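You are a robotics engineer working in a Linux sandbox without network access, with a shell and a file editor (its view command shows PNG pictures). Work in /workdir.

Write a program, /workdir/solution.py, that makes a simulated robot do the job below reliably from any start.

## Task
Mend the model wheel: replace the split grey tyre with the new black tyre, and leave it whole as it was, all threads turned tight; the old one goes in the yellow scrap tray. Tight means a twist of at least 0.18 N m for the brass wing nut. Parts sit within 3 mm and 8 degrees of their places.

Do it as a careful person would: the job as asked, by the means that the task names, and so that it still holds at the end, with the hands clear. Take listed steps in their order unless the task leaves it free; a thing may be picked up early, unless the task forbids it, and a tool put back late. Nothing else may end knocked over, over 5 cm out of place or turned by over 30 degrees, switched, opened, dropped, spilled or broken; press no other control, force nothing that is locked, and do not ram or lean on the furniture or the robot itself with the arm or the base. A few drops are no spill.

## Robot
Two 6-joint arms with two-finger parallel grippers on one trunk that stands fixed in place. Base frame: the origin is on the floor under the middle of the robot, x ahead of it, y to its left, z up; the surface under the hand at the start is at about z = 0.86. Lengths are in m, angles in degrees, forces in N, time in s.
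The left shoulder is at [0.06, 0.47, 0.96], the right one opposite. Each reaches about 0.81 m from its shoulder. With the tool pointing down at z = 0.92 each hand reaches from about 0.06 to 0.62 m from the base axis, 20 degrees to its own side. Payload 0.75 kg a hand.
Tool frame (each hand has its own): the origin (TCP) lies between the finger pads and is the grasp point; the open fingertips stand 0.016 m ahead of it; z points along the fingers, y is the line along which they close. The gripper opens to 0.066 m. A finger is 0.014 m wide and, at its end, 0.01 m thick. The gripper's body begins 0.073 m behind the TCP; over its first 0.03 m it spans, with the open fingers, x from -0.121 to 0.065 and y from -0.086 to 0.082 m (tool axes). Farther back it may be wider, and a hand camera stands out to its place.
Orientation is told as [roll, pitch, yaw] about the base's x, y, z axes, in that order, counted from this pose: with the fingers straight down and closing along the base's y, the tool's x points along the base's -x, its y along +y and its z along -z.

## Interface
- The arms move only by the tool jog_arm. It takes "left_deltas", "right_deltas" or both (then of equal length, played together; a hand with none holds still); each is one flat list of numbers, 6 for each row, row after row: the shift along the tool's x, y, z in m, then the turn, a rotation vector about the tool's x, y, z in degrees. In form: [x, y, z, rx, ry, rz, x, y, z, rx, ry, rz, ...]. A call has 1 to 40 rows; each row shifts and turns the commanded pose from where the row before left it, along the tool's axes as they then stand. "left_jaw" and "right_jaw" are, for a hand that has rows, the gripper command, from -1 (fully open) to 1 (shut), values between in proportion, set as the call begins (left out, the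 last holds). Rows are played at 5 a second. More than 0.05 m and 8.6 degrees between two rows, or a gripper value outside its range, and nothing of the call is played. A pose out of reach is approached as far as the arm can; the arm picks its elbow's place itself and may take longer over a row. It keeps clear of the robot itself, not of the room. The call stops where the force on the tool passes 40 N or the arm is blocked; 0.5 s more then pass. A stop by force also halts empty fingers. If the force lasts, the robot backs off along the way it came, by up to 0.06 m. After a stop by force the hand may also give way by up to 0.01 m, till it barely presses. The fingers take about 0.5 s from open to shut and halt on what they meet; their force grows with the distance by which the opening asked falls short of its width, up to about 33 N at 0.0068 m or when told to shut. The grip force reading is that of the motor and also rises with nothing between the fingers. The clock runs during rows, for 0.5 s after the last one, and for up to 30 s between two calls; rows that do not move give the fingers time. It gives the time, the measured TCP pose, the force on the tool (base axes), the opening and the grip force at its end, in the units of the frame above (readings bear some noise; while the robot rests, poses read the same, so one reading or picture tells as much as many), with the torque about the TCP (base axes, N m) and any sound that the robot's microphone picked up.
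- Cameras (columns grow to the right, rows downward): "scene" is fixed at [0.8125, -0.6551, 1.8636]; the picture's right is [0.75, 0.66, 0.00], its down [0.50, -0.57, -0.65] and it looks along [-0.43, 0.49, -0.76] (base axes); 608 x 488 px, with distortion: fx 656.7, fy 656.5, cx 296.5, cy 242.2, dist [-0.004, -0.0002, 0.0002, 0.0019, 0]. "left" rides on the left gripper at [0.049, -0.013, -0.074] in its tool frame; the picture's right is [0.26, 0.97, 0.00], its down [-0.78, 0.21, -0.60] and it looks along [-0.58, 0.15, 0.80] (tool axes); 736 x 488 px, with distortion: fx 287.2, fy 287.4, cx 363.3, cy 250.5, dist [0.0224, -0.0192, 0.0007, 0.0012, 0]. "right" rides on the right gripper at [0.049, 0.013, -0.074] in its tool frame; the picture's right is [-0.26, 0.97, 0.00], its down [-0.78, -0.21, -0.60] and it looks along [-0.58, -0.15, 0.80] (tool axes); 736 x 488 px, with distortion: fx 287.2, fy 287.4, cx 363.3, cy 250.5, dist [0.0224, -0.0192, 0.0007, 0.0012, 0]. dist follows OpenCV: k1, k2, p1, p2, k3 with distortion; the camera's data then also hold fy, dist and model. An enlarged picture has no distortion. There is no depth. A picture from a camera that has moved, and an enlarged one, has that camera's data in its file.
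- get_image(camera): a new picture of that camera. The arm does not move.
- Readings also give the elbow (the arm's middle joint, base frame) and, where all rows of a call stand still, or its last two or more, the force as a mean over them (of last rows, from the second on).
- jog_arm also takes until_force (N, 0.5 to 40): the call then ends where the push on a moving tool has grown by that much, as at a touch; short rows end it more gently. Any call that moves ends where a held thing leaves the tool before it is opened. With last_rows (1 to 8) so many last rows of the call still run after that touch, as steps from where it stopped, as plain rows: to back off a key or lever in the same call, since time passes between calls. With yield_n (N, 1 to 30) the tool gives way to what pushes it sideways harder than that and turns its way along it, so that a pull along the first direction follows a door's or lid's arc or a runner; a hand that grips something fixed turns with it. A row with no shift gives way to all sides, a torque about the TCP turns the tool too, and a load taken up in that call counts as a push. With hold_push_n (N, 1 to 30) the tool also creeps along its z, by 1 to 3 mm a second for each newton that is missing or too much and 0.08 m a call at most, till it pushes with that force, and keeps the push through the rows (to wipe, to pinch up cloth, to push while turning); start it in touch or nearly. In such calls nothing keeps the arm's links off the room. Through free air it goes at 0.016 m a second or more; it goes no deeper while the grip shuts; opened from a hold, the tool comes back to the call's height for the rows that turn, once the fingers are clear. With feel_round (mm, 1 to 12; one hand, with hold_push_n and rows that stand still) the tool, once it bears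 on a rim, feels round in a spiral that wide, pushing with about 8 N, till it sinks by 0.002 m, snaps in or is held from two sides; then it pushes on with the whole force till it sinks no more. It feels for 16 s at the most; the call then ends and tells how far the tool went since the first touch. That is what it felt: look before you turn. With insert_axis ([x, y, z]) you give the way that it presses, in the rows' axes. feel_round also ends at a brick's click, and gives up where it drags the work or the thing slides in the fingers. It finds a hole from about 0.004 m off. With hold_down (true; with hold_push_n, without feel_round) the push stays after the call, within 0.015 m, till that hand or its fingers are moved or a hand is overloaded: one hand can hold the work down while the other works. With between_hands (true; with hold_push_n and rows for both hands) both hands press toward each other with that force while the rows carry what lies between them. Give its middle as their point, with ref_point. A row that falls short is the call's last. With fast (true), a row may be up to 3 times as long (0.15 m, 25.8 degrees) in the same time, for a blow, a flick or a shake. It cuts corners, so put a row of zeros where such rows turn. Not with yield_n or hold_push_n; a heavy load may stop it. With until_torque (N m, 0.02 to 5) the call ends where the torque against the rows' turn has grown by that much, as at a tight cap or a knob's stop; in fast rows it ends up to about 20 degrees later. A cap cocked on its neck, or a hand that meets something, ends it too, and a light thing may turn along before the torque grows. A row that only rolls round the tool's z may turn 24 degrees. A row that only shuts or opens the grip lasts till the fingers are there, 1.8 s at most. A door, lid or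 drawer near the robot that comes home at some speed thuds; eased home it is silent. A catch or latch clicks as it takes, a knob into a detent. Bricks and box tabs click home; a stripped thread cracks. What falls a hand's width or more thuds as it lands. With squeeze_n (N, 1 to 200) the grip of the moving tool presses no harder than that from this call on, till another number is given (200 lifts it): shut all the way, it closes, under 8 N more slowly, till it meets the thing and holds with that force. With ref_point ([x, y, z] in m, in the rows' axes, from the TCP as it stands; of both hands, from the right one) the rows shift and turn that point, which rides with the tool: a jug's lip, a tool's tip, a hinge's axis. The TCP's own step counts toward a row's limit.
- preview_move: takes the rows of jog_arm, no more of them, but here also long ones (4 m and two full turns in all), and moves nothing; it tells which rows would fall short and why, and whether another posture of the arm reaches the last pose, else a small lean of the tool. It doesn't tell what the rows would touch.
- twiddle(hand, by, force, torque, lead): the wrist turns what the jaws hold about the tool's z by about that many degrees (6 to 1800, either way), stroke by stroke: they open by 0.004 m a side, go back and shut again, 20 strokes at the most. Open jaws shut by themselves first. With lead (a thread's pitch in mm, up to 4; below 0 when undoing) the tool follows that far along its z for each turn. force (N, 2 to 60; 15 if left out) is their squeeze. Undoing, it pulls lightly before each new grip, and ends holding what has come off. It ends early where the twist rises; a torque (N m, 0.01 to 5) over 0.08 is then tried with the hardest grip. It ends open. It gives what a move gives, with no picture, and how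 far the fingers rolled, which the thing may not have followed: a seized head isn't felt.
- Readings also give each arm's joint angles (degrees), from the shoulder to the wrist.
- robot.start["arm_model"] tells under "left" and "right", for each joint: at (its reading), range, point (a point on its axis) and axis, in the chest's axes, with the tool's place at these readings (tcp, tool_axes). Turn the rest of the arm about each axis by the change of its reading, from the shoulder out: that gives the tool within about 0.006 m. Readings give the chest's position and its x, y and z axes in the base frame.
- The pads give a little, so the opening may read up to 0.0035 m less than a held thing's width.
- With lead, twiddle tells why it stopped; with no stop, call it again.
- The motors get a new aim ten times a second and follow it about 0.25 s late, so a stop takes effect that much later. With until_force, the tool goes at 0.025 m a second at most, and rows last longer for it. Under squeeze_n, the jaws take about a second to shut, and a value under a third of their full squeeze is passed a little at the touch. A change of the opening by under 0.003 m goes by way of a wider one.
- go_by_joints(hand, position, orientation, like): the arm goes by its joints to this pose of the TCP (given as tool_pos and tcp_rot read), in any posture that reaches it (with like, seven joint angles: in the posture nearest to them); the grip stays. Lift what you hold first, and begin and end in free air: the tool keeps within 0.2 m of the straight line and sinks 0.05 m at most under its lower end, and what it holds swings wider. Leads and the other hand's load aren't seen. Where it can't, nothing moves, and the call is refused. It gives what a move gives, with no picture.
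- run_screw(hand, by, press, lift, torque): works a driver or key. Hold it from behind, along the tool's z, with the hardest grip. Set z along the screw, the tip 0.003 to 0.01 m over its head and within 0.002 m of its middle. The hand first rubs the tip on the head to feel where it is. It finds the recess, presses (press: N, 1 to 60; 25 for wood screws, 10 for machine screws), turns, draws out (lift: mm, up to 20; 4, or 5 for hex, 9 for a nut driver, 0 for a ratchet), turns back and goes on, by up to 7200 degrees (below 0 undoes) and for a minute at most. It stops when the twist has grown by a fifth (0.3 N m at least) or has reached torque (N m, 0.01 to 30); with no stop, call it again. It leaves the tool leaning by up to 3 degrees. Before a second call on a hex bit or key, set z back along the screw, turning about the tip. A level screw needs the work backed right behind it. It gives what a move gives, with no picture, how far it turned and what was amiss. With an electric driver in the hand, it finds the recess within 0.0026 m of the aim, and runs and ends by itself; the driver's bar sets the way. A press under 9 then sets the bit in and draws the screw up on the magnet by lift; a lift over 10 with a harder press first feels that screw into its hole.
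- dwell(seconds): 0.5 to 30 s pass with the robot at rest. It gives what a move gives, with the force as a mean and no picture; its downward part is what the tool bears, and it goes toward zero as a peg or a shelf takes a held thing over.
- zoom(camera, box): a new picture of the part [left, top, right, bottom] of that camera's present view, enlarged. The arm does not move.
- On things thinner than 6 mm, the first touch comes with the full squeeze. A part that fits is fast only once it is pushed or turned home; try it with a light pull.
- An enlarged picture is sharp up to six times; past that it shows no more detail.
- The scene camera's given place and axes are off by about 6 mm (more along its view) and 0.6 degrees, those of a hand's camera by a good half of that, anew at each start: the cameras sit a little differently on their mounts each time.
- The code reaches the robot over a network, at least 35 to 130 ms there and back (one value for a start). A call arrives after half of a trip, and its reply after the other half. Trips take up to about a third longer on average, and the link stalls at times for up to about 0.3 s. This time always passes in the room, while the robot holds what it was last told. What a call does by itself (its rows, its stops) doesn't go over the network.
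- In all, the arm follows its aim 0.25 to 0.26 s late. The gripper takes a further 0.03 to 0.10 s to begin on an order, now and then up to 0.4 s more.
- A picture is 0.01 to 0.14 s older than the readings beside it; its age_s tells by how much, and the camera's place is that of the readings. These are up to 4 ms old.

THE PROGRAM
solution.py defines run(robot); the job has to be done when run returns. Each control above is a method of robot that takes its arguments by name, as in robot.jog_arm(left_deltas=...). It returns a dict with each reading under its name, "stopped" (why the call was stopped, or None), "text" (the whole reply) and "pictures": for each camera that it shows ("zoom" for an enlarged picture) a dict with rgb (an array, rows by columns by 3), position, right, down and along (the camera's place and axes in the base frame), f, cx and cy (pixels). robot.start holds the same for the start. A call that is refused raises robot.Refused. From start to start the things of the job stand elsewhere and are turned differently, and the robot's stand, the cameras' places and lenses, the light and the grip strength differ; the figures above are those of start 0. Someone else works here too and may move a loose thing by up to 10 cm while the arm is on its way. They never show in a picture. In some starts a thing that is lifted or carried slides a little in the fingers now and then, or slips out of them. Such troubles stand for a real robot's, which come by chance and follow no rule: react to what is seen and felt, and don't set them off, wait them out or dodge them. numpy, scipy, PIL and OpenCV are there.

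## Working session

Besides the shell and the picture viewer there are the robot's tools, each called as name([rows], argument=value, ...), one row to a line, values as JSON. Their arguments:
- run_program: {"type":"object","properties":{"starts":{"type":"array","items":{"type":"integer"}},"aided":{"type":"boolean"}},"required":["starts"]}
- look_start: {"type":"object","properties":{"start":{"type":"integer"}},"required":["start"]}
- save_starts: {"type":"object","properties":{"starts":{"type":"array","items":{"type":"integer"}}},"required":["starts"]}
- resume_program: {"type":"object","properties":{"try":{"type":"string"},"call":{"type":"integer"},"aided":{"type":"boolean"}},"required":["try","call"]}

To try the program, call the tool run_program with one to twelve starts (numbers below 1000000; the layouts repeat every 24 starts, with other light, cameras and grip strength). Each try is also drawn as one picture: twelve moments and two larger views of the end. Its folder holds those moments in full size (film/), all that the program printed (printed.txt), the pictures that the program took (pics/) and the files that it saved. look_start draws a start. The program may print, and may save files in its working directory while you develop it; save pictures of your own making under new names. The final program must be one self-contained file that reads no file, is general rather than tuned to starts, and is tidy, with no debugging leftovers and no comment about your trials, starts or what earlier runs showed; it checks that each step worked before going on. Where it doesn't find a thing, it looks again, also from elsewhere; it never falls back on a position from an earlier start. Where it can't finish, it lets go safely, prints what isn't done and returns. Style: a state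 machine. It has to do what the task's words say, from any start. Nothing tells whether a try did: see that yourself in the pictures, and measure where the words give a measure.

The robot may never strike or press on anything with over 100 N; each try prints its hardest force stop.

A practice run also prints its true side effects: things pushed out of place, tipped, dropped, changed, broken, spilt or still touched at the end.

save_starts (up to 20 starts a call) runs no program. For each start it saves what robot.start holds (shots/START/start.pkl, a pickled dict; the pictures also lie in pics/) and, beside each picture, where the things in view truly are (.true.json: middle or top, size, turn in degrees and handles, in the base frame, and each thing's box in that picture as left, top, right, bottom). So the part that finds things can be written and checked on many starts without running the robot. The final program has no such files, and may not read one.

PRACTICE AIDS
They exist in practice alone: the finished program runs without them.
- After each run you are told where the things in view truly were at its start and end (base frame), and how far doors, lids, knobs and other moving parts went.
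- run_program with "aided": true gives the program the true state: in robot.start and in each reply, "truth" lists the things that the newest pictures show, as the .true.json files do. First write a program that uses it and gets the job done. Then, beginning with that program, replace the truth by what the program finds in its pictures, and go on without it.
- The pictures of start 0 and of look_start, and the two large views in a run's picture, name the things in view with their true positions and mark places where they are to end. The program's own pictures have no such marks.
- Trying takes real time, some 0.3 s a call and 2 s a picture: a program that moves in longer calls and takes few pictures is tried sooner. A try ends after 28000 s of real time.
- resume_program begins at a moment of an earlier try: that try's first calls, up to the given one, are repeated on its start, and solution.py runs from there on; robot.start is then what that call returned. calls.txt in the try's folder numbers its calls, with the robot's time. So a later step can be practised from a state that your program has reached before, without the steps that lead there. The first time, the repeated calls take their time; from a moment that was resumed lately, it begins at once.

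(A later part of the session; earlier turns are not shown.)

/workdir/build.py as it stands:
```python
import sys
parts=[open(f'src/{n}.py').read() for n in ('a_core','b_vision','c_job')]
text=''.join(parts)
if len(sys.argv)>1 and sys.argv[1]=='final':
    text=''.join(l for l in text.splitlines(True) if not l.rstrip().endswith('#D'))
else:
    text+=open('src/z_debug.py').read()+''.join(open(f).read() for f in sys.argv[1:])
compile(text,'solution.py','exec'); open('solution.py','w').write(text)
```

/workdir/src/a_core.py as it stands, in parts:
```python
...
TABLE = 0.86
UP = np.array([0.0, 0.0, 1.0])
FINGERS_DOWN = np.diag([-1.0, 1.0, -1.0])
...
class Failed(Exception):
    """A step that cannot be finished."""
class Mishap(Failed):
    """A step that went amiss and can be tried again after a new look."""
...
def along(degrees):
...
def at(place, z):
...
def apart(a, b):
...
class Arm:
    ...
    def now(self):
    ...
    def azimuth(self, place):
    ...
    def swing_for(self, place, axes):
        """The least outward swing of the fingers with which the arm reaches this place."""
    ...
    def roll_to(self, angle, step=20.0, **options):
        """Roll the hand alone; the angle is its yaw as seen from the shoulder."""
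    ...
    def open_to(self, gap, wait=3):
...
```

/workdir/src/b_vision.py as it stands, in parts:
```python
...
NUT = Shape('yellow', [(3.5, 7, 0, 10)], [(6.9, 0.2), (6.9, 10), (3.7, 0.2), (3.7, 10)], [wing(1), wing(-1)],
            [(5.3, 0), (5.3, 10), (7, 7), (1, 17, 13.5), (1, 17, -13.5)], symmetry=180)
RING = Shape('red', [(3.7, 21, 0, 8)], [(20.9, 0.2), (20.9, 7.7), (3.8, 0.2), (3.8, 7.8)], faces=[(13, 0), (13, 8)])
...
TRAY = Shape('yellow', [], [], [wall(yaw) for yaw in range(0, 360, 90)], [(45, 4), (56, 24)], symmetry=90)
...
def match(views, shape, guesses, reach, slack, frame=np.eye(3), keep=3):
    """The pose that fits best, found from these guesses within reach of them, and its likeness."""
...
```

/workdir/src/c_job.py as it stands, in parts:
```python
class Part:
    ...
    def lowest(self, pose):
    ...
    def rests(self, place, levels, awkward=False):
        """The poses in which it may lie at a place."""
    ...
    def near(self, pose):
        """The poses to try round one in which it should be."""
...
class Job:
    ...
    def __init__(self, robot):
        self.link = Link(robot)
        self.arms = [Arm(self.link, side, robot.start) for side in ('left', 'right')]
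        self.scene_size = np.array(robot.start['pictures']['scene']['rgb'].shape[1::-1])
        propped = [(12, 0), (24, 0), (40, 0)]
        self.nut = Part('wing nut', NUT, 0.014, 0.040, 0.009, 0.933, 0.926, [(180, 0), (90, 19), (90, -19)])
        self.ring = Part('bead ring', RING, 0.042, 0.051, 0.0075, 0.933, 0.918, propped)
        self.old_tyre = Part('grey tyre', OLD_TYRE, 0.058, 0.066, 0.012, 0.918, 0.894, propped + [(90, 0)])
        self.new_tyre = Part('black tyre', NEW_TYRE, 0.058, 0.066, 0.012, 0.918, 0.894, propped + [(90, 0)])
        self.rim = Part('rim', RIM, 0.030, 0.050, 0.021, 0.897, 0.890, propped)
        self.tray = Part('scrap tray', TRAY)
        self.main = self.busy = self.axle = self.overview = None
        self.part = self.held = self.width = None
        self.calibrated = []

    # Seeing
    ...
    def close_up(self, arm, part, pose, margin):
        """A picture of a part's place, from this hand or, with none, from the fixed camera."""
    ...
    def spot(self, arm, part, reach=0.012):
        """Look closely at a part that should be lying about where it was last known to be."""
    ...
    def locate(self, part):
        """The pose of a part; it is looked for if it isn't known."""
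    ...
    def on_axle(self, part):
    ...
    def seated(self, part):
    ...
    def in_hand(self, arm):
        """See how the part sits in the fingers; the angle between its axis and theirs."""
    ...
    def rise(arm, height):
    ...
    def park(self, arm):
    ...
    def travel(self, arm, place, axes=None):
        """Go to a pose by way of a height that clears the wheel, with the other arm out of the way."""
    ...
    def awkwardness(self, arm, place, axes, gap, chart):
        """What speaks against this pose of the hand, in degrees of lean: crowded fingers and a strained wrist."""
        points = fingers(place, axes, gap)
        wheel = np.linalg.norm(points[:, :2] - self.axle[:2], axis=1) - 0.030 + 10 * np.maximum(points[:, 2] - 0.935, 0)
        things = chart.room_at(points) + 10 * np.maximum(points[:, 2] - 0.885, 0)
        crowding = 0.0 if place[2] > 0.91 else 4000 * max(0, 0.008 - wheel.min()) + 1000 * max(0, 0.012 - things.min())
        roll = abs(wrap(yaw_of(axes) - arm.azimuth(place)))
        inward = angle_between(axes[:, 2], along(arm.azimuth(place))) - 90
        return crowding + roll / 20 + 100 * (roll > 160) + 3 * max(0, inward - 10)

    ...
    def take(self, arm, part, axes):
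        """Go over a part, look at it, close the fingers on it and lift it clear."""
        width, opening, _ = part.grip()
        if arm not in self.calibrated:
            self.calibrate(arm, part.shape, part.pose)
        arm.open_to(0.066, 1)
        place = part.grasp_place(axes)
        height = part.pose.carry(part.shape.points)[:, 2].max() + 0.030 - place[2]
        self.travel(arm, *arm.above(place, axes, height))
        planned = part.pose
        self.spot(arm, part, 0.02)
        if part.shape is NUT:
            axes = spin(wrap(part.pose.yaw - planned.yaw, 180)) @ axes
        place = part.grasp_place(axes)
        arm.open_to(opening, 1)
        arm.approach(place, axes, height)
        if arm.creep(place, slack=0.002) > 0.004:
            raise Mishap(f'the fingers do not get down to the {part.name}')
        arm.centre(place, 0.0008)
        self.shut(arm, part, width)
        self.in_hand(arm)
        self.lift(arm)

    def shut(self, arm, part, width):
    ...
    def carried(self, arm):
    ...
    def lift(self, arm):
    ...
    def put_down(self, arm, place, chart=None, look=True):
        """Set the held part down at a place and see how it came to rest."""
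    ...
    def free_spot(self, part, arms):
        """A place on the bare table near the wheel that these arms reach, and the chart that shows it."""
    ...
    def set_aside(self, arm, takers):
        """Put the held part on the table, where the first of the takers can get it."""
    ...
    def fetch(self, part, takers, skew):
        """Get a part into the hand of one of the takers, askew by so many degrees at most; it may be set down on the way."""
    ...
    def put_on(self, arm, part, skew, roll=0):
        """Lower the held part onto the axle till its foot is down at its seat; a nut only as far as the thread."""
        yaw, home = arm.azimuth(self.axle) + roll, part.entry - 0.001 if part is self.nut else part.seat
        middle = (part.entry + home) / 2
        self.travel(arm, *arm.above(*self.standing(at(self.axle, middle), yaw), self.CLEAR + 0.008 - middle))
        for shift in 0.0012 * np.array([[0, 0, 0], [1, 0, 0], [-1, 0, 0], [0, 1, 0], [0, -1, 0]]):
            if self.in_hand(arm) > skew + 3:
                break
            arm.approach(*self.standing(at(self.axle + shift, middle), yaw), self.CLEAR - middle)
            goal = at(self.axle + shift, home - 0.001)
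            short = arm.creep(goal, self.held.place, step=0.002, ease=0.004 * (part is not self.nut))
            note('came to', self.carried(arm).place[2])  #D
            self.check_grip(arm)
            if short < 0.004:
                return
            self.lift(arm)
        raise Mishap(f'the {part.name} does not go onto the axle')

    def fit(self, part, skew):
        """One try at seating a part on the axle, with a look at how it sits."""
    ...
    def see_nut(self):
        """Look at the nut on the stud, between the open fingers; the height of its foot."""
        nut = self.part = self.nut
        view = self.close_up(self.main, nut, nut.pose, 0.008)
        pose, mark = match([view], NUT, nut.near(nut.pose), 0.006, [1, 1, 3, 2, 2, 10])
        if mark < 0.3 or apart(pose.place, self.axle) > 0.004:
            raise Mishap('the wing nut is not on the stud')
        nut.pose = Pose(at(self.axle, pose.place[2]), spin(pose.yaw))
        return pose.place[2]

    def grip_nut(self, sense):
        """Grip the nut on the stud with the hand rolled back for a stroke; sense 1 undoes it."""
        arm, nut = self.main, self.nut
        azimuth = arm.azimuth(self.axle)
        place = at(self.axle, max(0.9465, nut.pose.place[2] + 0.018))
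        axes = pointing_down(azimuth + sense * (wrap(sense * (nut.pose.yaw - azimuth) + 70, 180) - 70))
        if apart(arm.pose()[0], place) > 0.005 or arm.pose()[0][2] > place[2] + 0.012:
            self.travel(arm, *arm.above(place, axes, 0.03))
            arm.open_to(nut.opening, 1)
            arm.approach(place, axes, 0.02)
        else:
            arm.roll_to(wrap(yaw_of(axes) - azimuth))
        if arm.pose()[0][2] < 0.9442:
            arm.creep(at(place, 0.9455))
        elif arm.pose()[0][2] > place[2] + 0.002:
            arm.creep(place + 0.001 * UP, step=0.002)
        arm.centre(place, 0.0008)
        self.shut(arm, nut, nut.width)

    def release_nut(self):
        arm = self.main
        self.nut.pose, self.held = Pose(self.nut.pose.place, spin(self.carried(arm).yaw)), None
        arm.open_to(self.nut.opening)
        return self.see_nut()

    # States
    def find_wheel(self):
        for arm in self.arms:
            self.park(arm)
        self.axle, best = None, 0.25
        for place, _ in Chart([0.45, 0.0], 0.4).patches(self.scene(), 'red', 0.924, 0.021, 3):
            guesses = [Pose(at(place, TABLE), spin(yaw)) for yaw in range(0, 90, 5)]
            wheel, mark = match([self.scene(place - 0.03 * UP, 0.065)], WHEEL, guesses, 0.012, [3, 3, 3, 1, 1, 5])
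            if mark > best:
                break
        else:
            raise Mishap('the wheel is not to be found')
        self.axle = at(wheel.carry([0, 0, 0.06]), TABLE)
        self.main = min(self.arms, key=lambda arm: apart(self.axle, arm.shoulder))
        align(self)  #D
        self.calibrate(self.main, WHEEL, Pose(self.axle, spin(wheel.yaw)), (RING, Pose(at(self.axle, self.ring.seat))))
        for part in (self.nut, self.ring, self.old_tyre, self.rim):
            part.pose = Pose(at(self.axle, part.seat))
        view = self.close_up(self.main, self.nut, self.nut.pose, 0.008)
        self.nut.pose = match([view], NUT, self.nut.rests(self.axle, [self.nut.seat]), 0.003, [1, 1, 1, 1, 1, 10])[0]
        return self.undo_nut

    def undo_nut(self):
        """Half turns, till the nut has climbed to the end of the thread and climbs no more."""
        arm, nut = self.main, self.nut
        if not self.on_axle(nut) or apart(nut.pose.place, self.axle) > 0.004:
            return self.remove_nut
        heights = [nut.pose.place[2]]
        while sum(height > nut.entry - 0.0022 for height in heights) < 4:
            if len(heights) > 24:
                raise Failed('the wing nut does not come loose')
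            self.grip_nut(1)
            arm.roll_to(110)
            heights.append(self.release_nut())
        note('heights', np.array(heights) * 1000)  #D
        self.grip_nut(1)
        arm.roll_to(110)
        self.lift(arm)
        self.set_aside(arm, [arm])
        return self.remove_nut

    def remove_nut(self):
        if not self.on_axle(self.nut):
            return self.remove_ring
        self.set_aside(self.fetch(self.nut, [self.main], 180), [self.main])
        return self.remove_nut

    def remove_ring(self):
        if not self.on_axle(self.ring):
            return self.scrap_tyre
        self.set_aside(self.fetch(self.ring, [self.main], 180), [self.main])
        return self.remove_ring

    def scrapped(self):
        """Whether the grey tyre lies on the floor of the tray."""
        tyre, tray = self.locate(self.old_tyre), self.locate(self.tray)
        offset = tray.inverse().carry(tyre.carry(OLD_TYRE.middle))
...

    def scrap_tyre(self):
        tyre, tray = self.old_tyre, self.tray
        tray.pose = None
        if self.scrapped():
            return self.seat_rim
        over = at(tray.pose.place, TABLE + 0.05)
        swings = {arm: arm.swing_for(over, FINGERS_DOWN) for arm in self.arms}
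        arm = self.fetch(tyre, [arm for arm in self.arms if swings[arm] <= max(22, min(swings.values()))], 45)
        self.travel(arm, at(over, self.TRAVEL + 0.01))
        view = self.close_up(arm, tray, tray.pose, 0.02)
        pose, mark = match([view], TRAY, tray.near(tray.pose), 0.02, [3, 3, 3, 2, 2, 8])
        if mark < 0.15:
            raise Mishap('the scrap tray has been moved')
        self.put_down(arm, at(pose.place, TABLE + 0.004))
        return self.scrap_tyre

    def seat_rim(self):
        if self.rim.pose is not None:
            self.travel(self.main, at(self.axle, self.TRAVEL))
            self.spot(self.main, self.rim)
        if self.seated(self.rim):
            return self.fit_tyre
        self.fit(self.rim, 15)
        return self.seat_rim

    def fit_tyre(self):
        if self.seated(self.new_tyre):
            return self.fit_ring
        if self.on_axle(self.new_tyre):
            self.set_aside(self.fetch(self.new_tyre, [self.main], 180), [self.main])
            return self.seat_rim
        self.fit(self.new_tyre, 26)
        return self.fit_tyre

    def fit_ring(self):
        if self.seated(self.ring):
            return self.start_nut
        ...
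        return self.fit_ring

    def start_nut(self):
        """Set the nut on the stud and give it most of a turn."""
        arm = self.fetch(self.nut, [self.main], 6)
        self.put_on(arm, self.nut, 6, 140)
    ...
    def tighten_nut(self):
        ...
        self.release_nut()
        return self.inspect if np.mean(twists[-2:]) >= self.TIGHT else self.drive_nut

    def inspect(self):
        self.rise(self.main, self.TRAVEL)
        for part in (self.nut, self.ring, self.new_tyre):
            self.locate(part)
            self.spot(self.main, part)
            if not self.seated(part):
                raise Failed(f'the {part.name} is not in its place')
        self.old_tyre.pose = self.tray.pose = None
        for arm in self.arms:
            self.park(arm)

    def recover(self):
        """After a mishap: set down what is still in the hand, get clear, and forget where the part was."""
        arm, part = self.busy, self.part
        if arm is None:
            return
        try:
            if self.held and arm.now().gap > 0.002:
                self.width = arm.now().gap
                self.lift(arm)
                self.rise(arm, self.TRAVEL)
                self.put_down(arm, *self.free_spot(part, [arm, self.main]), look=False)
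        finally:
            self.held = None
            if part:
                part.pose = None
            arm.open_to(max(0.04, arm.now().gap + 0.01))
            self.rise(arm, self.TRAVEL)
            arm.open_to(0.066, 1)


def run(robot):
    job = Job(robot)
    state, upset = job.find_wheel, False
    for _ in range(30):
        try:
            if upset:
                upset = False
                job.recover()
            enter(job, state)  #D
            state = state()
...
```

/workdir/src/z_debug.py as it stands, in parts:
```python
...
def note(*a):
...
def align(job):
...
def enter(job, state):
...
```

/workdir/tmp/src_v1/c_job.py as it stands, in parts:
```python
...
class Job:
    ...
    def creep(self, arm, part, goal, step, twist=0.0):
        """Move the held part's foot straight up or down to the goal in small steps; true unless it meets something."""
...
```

```bash
cd /workdir && python3 - <<'E'
s=open('src/c_job.py').read()
def rep(a,b,n=1):
    global s
    assert s.count(a)>=1,a
    s=s.replace(a,b) if n==0 else s.replace(a,b,n)
def between(a,b,new):
    global s
    i=s.index(a); j=s.index(b,i) if b else len(s); s=s[:i]+new+s[j:]
rep("        self.calibrated = []\n","        self.calibrated, self.refitted, self.tight = [], False, False\n")
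rep("""        self.shut(arm, part, width)
        self.in_hand(arm)
""","""        self.shut(arm, part, width)
""")
rep("1000 * max(0, 0.012 - things.min())","2000 * max(0, 0.012 - things.min())")
rep("home - 0.001)\n","home - 0.002)\n"); rep("if short < 0.004:","if short < 0.005:")
rep("""        pose, mark = match([view], NUT, nut.near(nut.pose), 0.006, [1, 1, 3, 2, 2, 10])""",
"""        guesses = nut.rests(self.axle, nut.pose.place[2] + np.array([-0.0015, 0.0015]))
        pose, mark = match([view], NUT, guesses, 0.005, [1, 1, 3, 2, 2, 10])""")
between("        view = self.close_up(self.main, self.nut, self.nut.pose, 0.008)\n        self.nut.pose = match","        return self.undo_nut","        self.see_nut()\n")
rep("""        self.main = min(self.arms, key=lambda arm: apart(self.axle, arm.shoulder))
        align(self)  #D
""","""        self.main = self.busy = min(self.arms, key=lambda arm: apart(self.axle, arm.shoulder))
        align(self)  #D
        self.locate(self.tray)
""")
between("    def undo_nut(self):","    def remove_ring(self):",'''    def undo_nut(self):
        """Half turns, till the nut has climbed the thread and climbs no more; the wheel has to stay down as it is lifted."""
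        arm, nut = self.main, self.nut
        if not self.on_stud():
            return self.remove_nut
        heights = [nut.pose.place[2]]
        while len(heights) < 6 or heights[-1] < nut.seat + 0.004 or sum(heights[-2:]) - sum(heights[-6:-4]) > 0.0024:
            if len(heights) > 30:
                raise Failed('the wing nut does not come loose')
            self.grip_nut(1)
            arm.roll_to(110)
            heights.append(self.release_nut())
        note('heights', np.array(heights) * 1000)  #D
        self.grip_nut(1)
        arm.roll_to(110)
        foot = self.carried(arm).place
        arm.creep(foot + 0.003 * UP, self.held.place, ease=0)
        view = self.close_up(arm, self.ring, self.ring.pose, 0.008)
        ring, mark = match([view], RING, self.ring.near(self.ring.pose), 0.004, [2, 2, 3, 2, 2, 1])
        if mark > 0.25 and ring.place[2] > self.ring.seat + 0.002:
            arm.creep(foot - 0.001 * UP, self.held.place)
            self.release_nut()
            return self.undo_nut
        self.lift(arm)
        self.set_aside(arm, [arm])
        return self.remove_nut

    def remove_nut(self):
        if not self.on_axle(self.nut):
            return self.start_nut if self.refitted else self.remove_ring
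        self.set_aside(self.fetch(self.nut, [self.main], 180), [self.main])
        return self.remove_nut

''')
rep('''    def grip_nut(self, sense):''','''    def on_stud(self):
        return self.on_axle(self.nut) and apart(self.nut.pose.place, self.axle) < 0.004 and self.nut.pose.tilt < 15

    def grip_nut(self, sense):''')
rep("""        if not self.on_axle(nut) or apart(nut.pose.place, self.axle) > 0.004:
            return self.start_nut""","""        if not self.on_stud():
            return self.start_nut""")
between("    def scrap_tyre(self):","    def fit_ring(self):",'''    def scrap_tyre(self):
        tyre, tray = self.old_tyre, self.tray
        if self.scrapped():
            return self.inspect if self.tight else self.fit_tyre
        over = at(tray.pose.place, TABLE + 0.05)
        swings = {arm: arm.swing_for(over, FINGERS_DOWN) for arm in self.arms}
        arm = self.fetch(tyre, [arm for arm in self.arms if swings[arm] <= max(22, min(swings.values()))], 45)
        self.travel(arm, at(over - 0.03 * along(arm.azimuth(over)), self.TRAVEL + 0.02))
        view = self.close_up(arm, tray, tray.pose, 0.02)
        tray.pose, mark = match([view], TRAY, tray.near(tray.pose), 0.02, [3, 3, 3, 2, 2, 8])
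        if mark < 0.15:
            tray.pose = None
            raise Mishap('the scrap tray is not where it was')
        self.put_down(arm, at(tray.pose.place, TABLE + 0.004))
        return self.scrap_tyre

    def rim_seated(self):
        if self.rim.pose is not None:
            self.travel(self.main, at(self.axle, self.TRAVEL))
            self.spot(self.main, self.rim)
        return self.seated(self.rim)

    def fit_tyre(self):
        tyre = self.new_tyre
        if self.seated(tyre):
            return self.fit_ring
        if self.on_axle(tyre):
            self.set_aside(self.fetch(tyre, [self.main], 180), [self.main])
        elif self.rim_seated():
            self.fit(tyre, 26)
        else:
            self.fit(self.rim, 15)
        return self.fit_tyre

''')
rep('''        arm = self.fetch(self.nut, [self.main], 6)''','''        self.refitted = True
        if self.on_stud():
            return self.drive_nut
        arm = self.fetch(self.nut, [self.main], 6)''')
rep("""        return self.inspect if np.mean(twists[-2:]) >= self.TIGHT else self.drive_nut
""","""        self.tight = np.mean(twists[-2:]) >= self.TIGHT
        return self.inspect if self.tight else self.drive_nut
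""")
between("    def inspect(self):",None,'''    def inspect(self):
        self.travel(self.main, at(self.axle, self.TRAVEL))
        for part in (self.nut, self.ring, self.new_tyre):
            self.locate(part)
            self.spot(self.main, part)
            if not self.seated(part):
                raise Failed(f'the {part.name} is not in its place')
        self.park(self.main)
        self.old_tyre.pose = self.tray.pose = None
        return None if self.scrapped() else self.scrap_tyre

    def aloft(self, arm):
        """Whether a part is in the hand and would fall if it were let go."""
        if self.held is None or arm.now().gap < 0.002:
            return False
        pose = self.carried(arm)
        return self.part.lowest(pose) > (self.part.entry + 0.001 if apart(pose.place, self.axle) < 0.006 else TABLE + 0.012)

    def recover(self):
        """After a mishap: set down what is still in the hand, get clear, and forget where the part was."""
        arm, part = self.busy, self.part
        if arm is None:
            return
        try:
            if self.aloft(arm):
                self.width = arm.now().gap
                self.rise(arm, self.TRAVEL)
                self.put_down(arm, *self.free_spot(part, [arm, self.main]), look=False)
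        finally:
            self.held = None
            if part:
                part.pose = None
            arm.open_to(max(0.04, arm.now().gap + 0.01))
            self.rise(arm, self.TRAVEL)
            arm.open_to(0.066, 1)


def run(robot):
    job = Job(robot)
    state, upset, mishaps = job.find_wheel, False, 0
    for _ in range(40):
        try:
            if upset:
                upset = False
                job.recover()
            enter(job, state)  #D
            state = state()
        except (Mishap, robot.Refused) as mishap:
            print('Mishap:', mishap)
            note('MISHAP', mishap)  #D
            upset, mishaps = True, mishaps + 1
        except Failed as failure:
            print('Not done:', failure)
            break
        if state is None or mishaps > 5:
            break
    job.park(job.busy)
''')
open('src/c_job.py','w').write(s)
E
python3 build.py; cat > lg.sh <<'E'
#!/bin/bash
# summary of a run's log without the jog lines
grep -v "  [a-z_<>]*/" runs/$1/log.txt | cut -c1-${2:-170}
E
chmod +x lg.sh
```

```text
(no output)
```

run_program(starts=[1,2,5,6], aided=true)

```text
start 1: the program ran to its end; ended at 868 s after 754 calls; force stops 0; side effects: none; picture: runs/027_start1/film.png
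truly, at the start (base frame, m): new black tyre middle [0.342, -0.13, 0.872], turned -162.0 degrees; red bead ring middle [0.4, -0.07, 0.922], turned -90.0 degrees; brass wing nut middle [0.4, -0.07, 0.935], turned -90.0 degrees; split grey tyre middle [0.4, -0.07, 0.906], turned -90.0 degrees; yellow scrap tray top [0.419, 0.062, 0.864], turned -99.0 degrees; yellow scrap tray middle [0.419, 0.062, 0.872], turned -99.0 degrees; failed grey print with shifted layers middle [0.556, -0.169, 0.867], turned 164.0 degrees; right catch of the spare battery middle [0.596, -0.05, 0.919], slid to -0.0 (shut 0.0, open 0.003); battery charger plug middle [0.65, 0.148, 0.96], turned 0.0 degrees; spare drill battery middle [0.63, -0.05, 0.918], turned 0.0 degrees; battery charger cord middle [0.625, 0.09, 0.874]; battery charger middle [0.63, -0.07, 0.884], turned 0.0 degrees; wooden backing block middle [0.65, -0.29, 0.879], turned 94.0 degrees
truly, at the end (base frame, m): new black tyre middle [0.4, -0.07, 0.906], turned -126.0 degrees; red bead ring middle [0.399, -0.07, 0.922], turned 62.0 degrees; brass wing nut middle [0.4, -0.07, 0.934], turned -36.0 degrees; split grey tyre middle [0.412, 0.066, 0.876], turned -43.0 degrees; yellow scrap tray top [0.419, 0.062, 0.864], turned -99.0 degrees; white USB test lamp middle [0.597, -0.519, 0.864], turned 105.0 degrees; silver wheel rim middle [0.4, -0.07, 0.911], turned -62.0 degrees; failed grey print with shifted layers middle [0.556, -0.169, 0.867], turned 164.0 degrees; wooden backing block middle [0.65, -0.29, 0.879], turned 94.0 degrees; yellow scrap tray middle [0.419, 0.062, 0.872], turned -99.0 degrees
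truly, parts that move: right catch of the spare battery slides from 0 (shut) to 3 (open) mm: -0 at the start, -0 to -0 on the way, -0 at the end
== find_wheel call 0 t=0 real=0
== undo_nut call 58 t=72 real=98
== remove_nut call 227 t=301 real=383
== remove_ring call 227 t=301 real=383
== remove_ring call 290 t=356 real=449
== scrap_tyre call 290 t=356 real=449
Mishap: the grey tyre is not as it should be
== scrap_tyre call 369 t=426 real=520
== fit_tyre call 372 t=426 real=526
== fit_tyre call 451 t=500 real=607
== fit_ring call 451 t=500 real=607
== fit_ring call 516 t=556 real=668
== start_nut call 516 t=556 real=668
== drive_nut call 575 t=615 real=723
== tighten_nut call 669 t=771 real=919
== inspect call 699 t=819 real=998
Mishap: the black tyre is not as it should be
== inspect call 710 t=830 real=1011
Mishap: the black tyre is not as it should be
== inspect call 721 t=838 real=1023
Mishap: the black tyre is not as it should be
== inspect call 732 t=847 real=1035
Mishap: the black tyre is not as it should be
== inspect call 743 t=856 real=1048
Mishap: the black tyre is not as it should be

start 2: the program ran to its end; ended at 441 s after 402 calls; force stops 0; side effects: none; picture: runs/027_start2/film.png
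truly, at the start (base frame, m): new black tyre middle [0.452, -0.194, 0.872], turned -25.0 degrees; red bead ring middle [0.4, 0.03, 0.922], turned -90.0 degrees; brass wing nut middle [0.4, 0.03, 0.935], turned -90.0 degrees; split grey tyre middle [0.4, 0.03, 0.906], turned -90.0 degrees; yellow scrap tray top [0.376, 0.167, 0.864], turned -70.0 degrees; yellow scrap tray middle [0.376, 0.167, 0.872], turned -70.0 degrees; failed grey print with shifted layers middle [0.556, -0.069, 0.867], turned 164.0 degrees; right catch of the spare battery middle [0.596, 0.05, 0.919], slid to -0.0 (shut 0.0, open 0.003); spare drill battery middle [0.63, 0.05, 0.918], turned 0.0 degrees; battery charger middle [0.63, 0.03, 0.884], turned 0.0 degrees; battery charger plug middle [0.65, 0.248, 0.96], turned 0.0 degrees; battery charger cord middle [0.625, 0.19, 0.874]; left catch of the spare battery middle [0.664, 0.05, 0.919], slid to -0.0 (shut 0.0, open 0.003)
truly, at the end (base frame, m): new black tyre middle [0.452, -0.194, 0.872], turned -25.0 degrees; red bead ring middle [0.324, -0.024, 0.864], turned -13.0 degrees; brass wing nut middle [0.311, 0.063, 0.868], turned -177.0 degrees; split grey tyre middle [0.374, 0.167, 0.876], turned -54.0 degrees; yellow scrap tray top [0.376, 0.167, 0.864], turned -70.0 degrees; yellow scrap tray middle [0.376, 0.167, 0.872], turned -70.0 degrees; white USB test lamp middle [0.597, -0.419, 0.864], turned 105.0 degrees; battery charger plug middle [0.65, 0.248, 0.96], turned 0.0 degrees
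truly, parts that move: right catch of the spare battery slides from 0 (shut) to 3 (open) mm: -0 at the start, -0 to -0 on the way, -0 at the end; left catch of the spare battery slides from 0 (shut) to 3 (open) mm: -0 at the start, -0 to -0 on the way, -0 at the end
== find_wheel call 0 t=0 real=0
== undo_nut call 62 t=77 real=102
== remove_nut call 257 t=314 real=390
== remove_ring call 257 t=314 real=390
== remove_ring call 317 t=366 real=444
== scrap_tyre call 317 t=366 real=444
Mishap: the grey tyre is not as it should be
== scrap_tyre call 387 t=427 real=510
Not done: the grey tyre is out of reach

start 5: the program ran to its end; ended at 787 s after 670 calls; force stops 0; side effects: none; picture: runs/027_start5/film.png
truly, at the start (base frame, m): new black tyre middle [0.474, 0.078, 0.872], turned -139.0 degrees; red bead ring middle [0.4, 0.08, 0.922], turned -90.0 degrees; brass wing nut middle [0.4, 0.08, 0.935], turned -90.0 degrees; split grey tyre middle [0.4, 0.08, 0.906], turned -90.0 degrees; yellow scrap tray top [0.443, -0.136, 0.864], turned 92.0 degrees; yellow scrap tray middle [0.443, -0.136, 0.872], turned 92.0 degrees; right catch of the spare battery middle [0.596, 0.1, 0.919], slid to -0.0 (shut 0.0, open 0.003); failed grey print with shifted layers middle [0.556, -0.019, 0.867], turned 164.0 degrees; battery charger plug middle [0.65, 0.298, 0.96], turned 0.0 degrees; spare drill battery middle [0.63, 0.1, 0.918], turned 0.0 degrees; battery charger cord middle [0.625, 0.24, 0.874]; battery charger middle [0.63, 0.08, 0.884], turned 0.0 degrees; left catch of the spare battery middle [0.664, 0.1, 0.919], slid to -0.0 (shut 0.0, open 0.003); wooden backing block middle [0.65, -0.14, 0.879], turned 94.0 degrees
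truly, at the end (base frame, m): new black tyre middle [0.428, -0.136, 0.9], turned 165.0 degrees; red bead ring middle [0.33, 0.009, 0.864], turned -10.0 degrees; brass wing nut middle [0.415, 0.173, 0.868], turned -41.0 degrees; split grey tyre middle [0.414, -0.136, 0.876], turned -63.0 degrees; yellow scrap tray top [0.442, -0.136, 0.864], turned 93.0 degrees; white USB test lamp middle [0.597, -0.369, 0.864], turned 105.0 degrees; yellow scrap tray middle [0.442, -0.136, 0.872], turned 93.0 degrees; battery charger plug middle [0.65, 0.298, 0.96], turned 0.0 degrees; silver wheel rim middle [0.4, 0.08, 0.911], turned -57.0 degrees; battery charger cord middle [0.625, 0.24, 0.874]
truly, parts that move: right catch of the spare battery slides from 0 (shut) to 3 (open) mm: -0 at the start, -0 to -0 on the way, -0 at the end; left catch of the spare battery slides from 0 (shut) to 3 (open) mm: -0 at the start, -0 to -0 on the way, -0 at the end
== find_wheel call 0 t=0 real=0
== undo_nut call 56 t=72 real=94
== remove_nut call 214 t=286 real=364
== remove_ring call 214 t=286 real=364
== remove_ring call 273 t=338 real=420
== scrap_tyre call 273 t=338 real=420
Mishap: the grey tyre is not as it should be
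== scrap_tyre call 426 t=493 real=577
Mishap: the grey tyre is not as it should be
== scrap_tyre call 598 t=687 real=803
Not done: the grey tyre is out of reach

start 6: the program ran to its end; ended at 464 s after 417 calls; force stops 0; side effects: none; picture: runs/027_start6/film.png
truly, at the start (base frame, m): new black tyre middle [0.353, -0.015, 0.872], turned -162.0 degrees; red bead ring middle [0.4, 0.08, 0.922], turned -90.0 degrees; brass wing nut middle [0.4, 0.08, 0.935], turned -90.0 degrees; split grey tyre middle [0.4, 0.08, 0.906], turned -90.0 degrees; yellow scrap tray top [0.36, 0.198, 0.864], turned -77.0 degrees; yellow scrap tray middle [0.36, 0.198, 0.872], turned -77.0 degrees; right catch of the spare battery middle [0.596, 0.1, 0.919], slid to -0.0 (shut 0.0, open 0.003); failed grey print with shifted layers middle [0.556, -0.019, 0.867], turned 164.0 degrees; battery charger plug middle [0.65, 0.298, 0.96], turned 0.0 degrees; spare drill battery middle [0.63, 0.1, 0.918], turned 0.0 degrees; battery charger cord middle [0.625, 0.24, 0.874]; battery charger middle [0.63, 0.08, 0.884], turned 0.0 degrees; wooden backing block middle [0.65, -0.14, 0.879], turned 94.0 degrees
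truly, at the end (base frame, m): new black tyre middle [0.353, -0.015, 0.872], turned -162.0 degrees; red bead ring middle [0.478, 0.205, 0.864], turned -41.0 degrees; brass wing nut middle [0.477, 0.144, 0.868], turned 173.0 degrees; split grey tyre middle [0.357, 0.2, 0.876], turned -52.0 degrees; yellow scrap tray top [0.36, 0.198, 0.864], turned -77.0 degrees; yellow scrap tray middle [0.36, 0.198, 0.872], turned -77.0 degrees; white USB test lamp middle [0.597, -0.369, 0.864], turned 105.0 degrees; battery charger plug middle [0.65, 0.298, 0.96], turned 0.0 degrees; silver wheel rim middle [0.4, 0.08, 0.911], turned -57.0 degrees; battery charger cord middle [0.625, 0.24, 0.874]
truly, parts that move: right catch of the spare battery slides from 0 (shut) to 3 (open) mm: -0 at the start, -0 to -0 on the way, -0 at the end
== find_wheel call 0 t=0 real=0
== undo_nut call 60 t=73 real=96
== remove_nut call 215 t=281 real=359
== remove_ring call 215 t=281 real=359
== remove_ring call 282 t=337 real=423
== scrap_tyre call 282 t=337 real=423
Mishap: the grey tyre is not as it should be
== scrap_tyre call 353 t=400 real=490
Mishap: the grey tyre is not as it should be
== scrap_tyre call 368 t=414 real=507
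Mishap: the grey tyre is not as it should be
== scrap_tyre call 399 t=447 real=555
Not done: the grey tyre is out of reach
```

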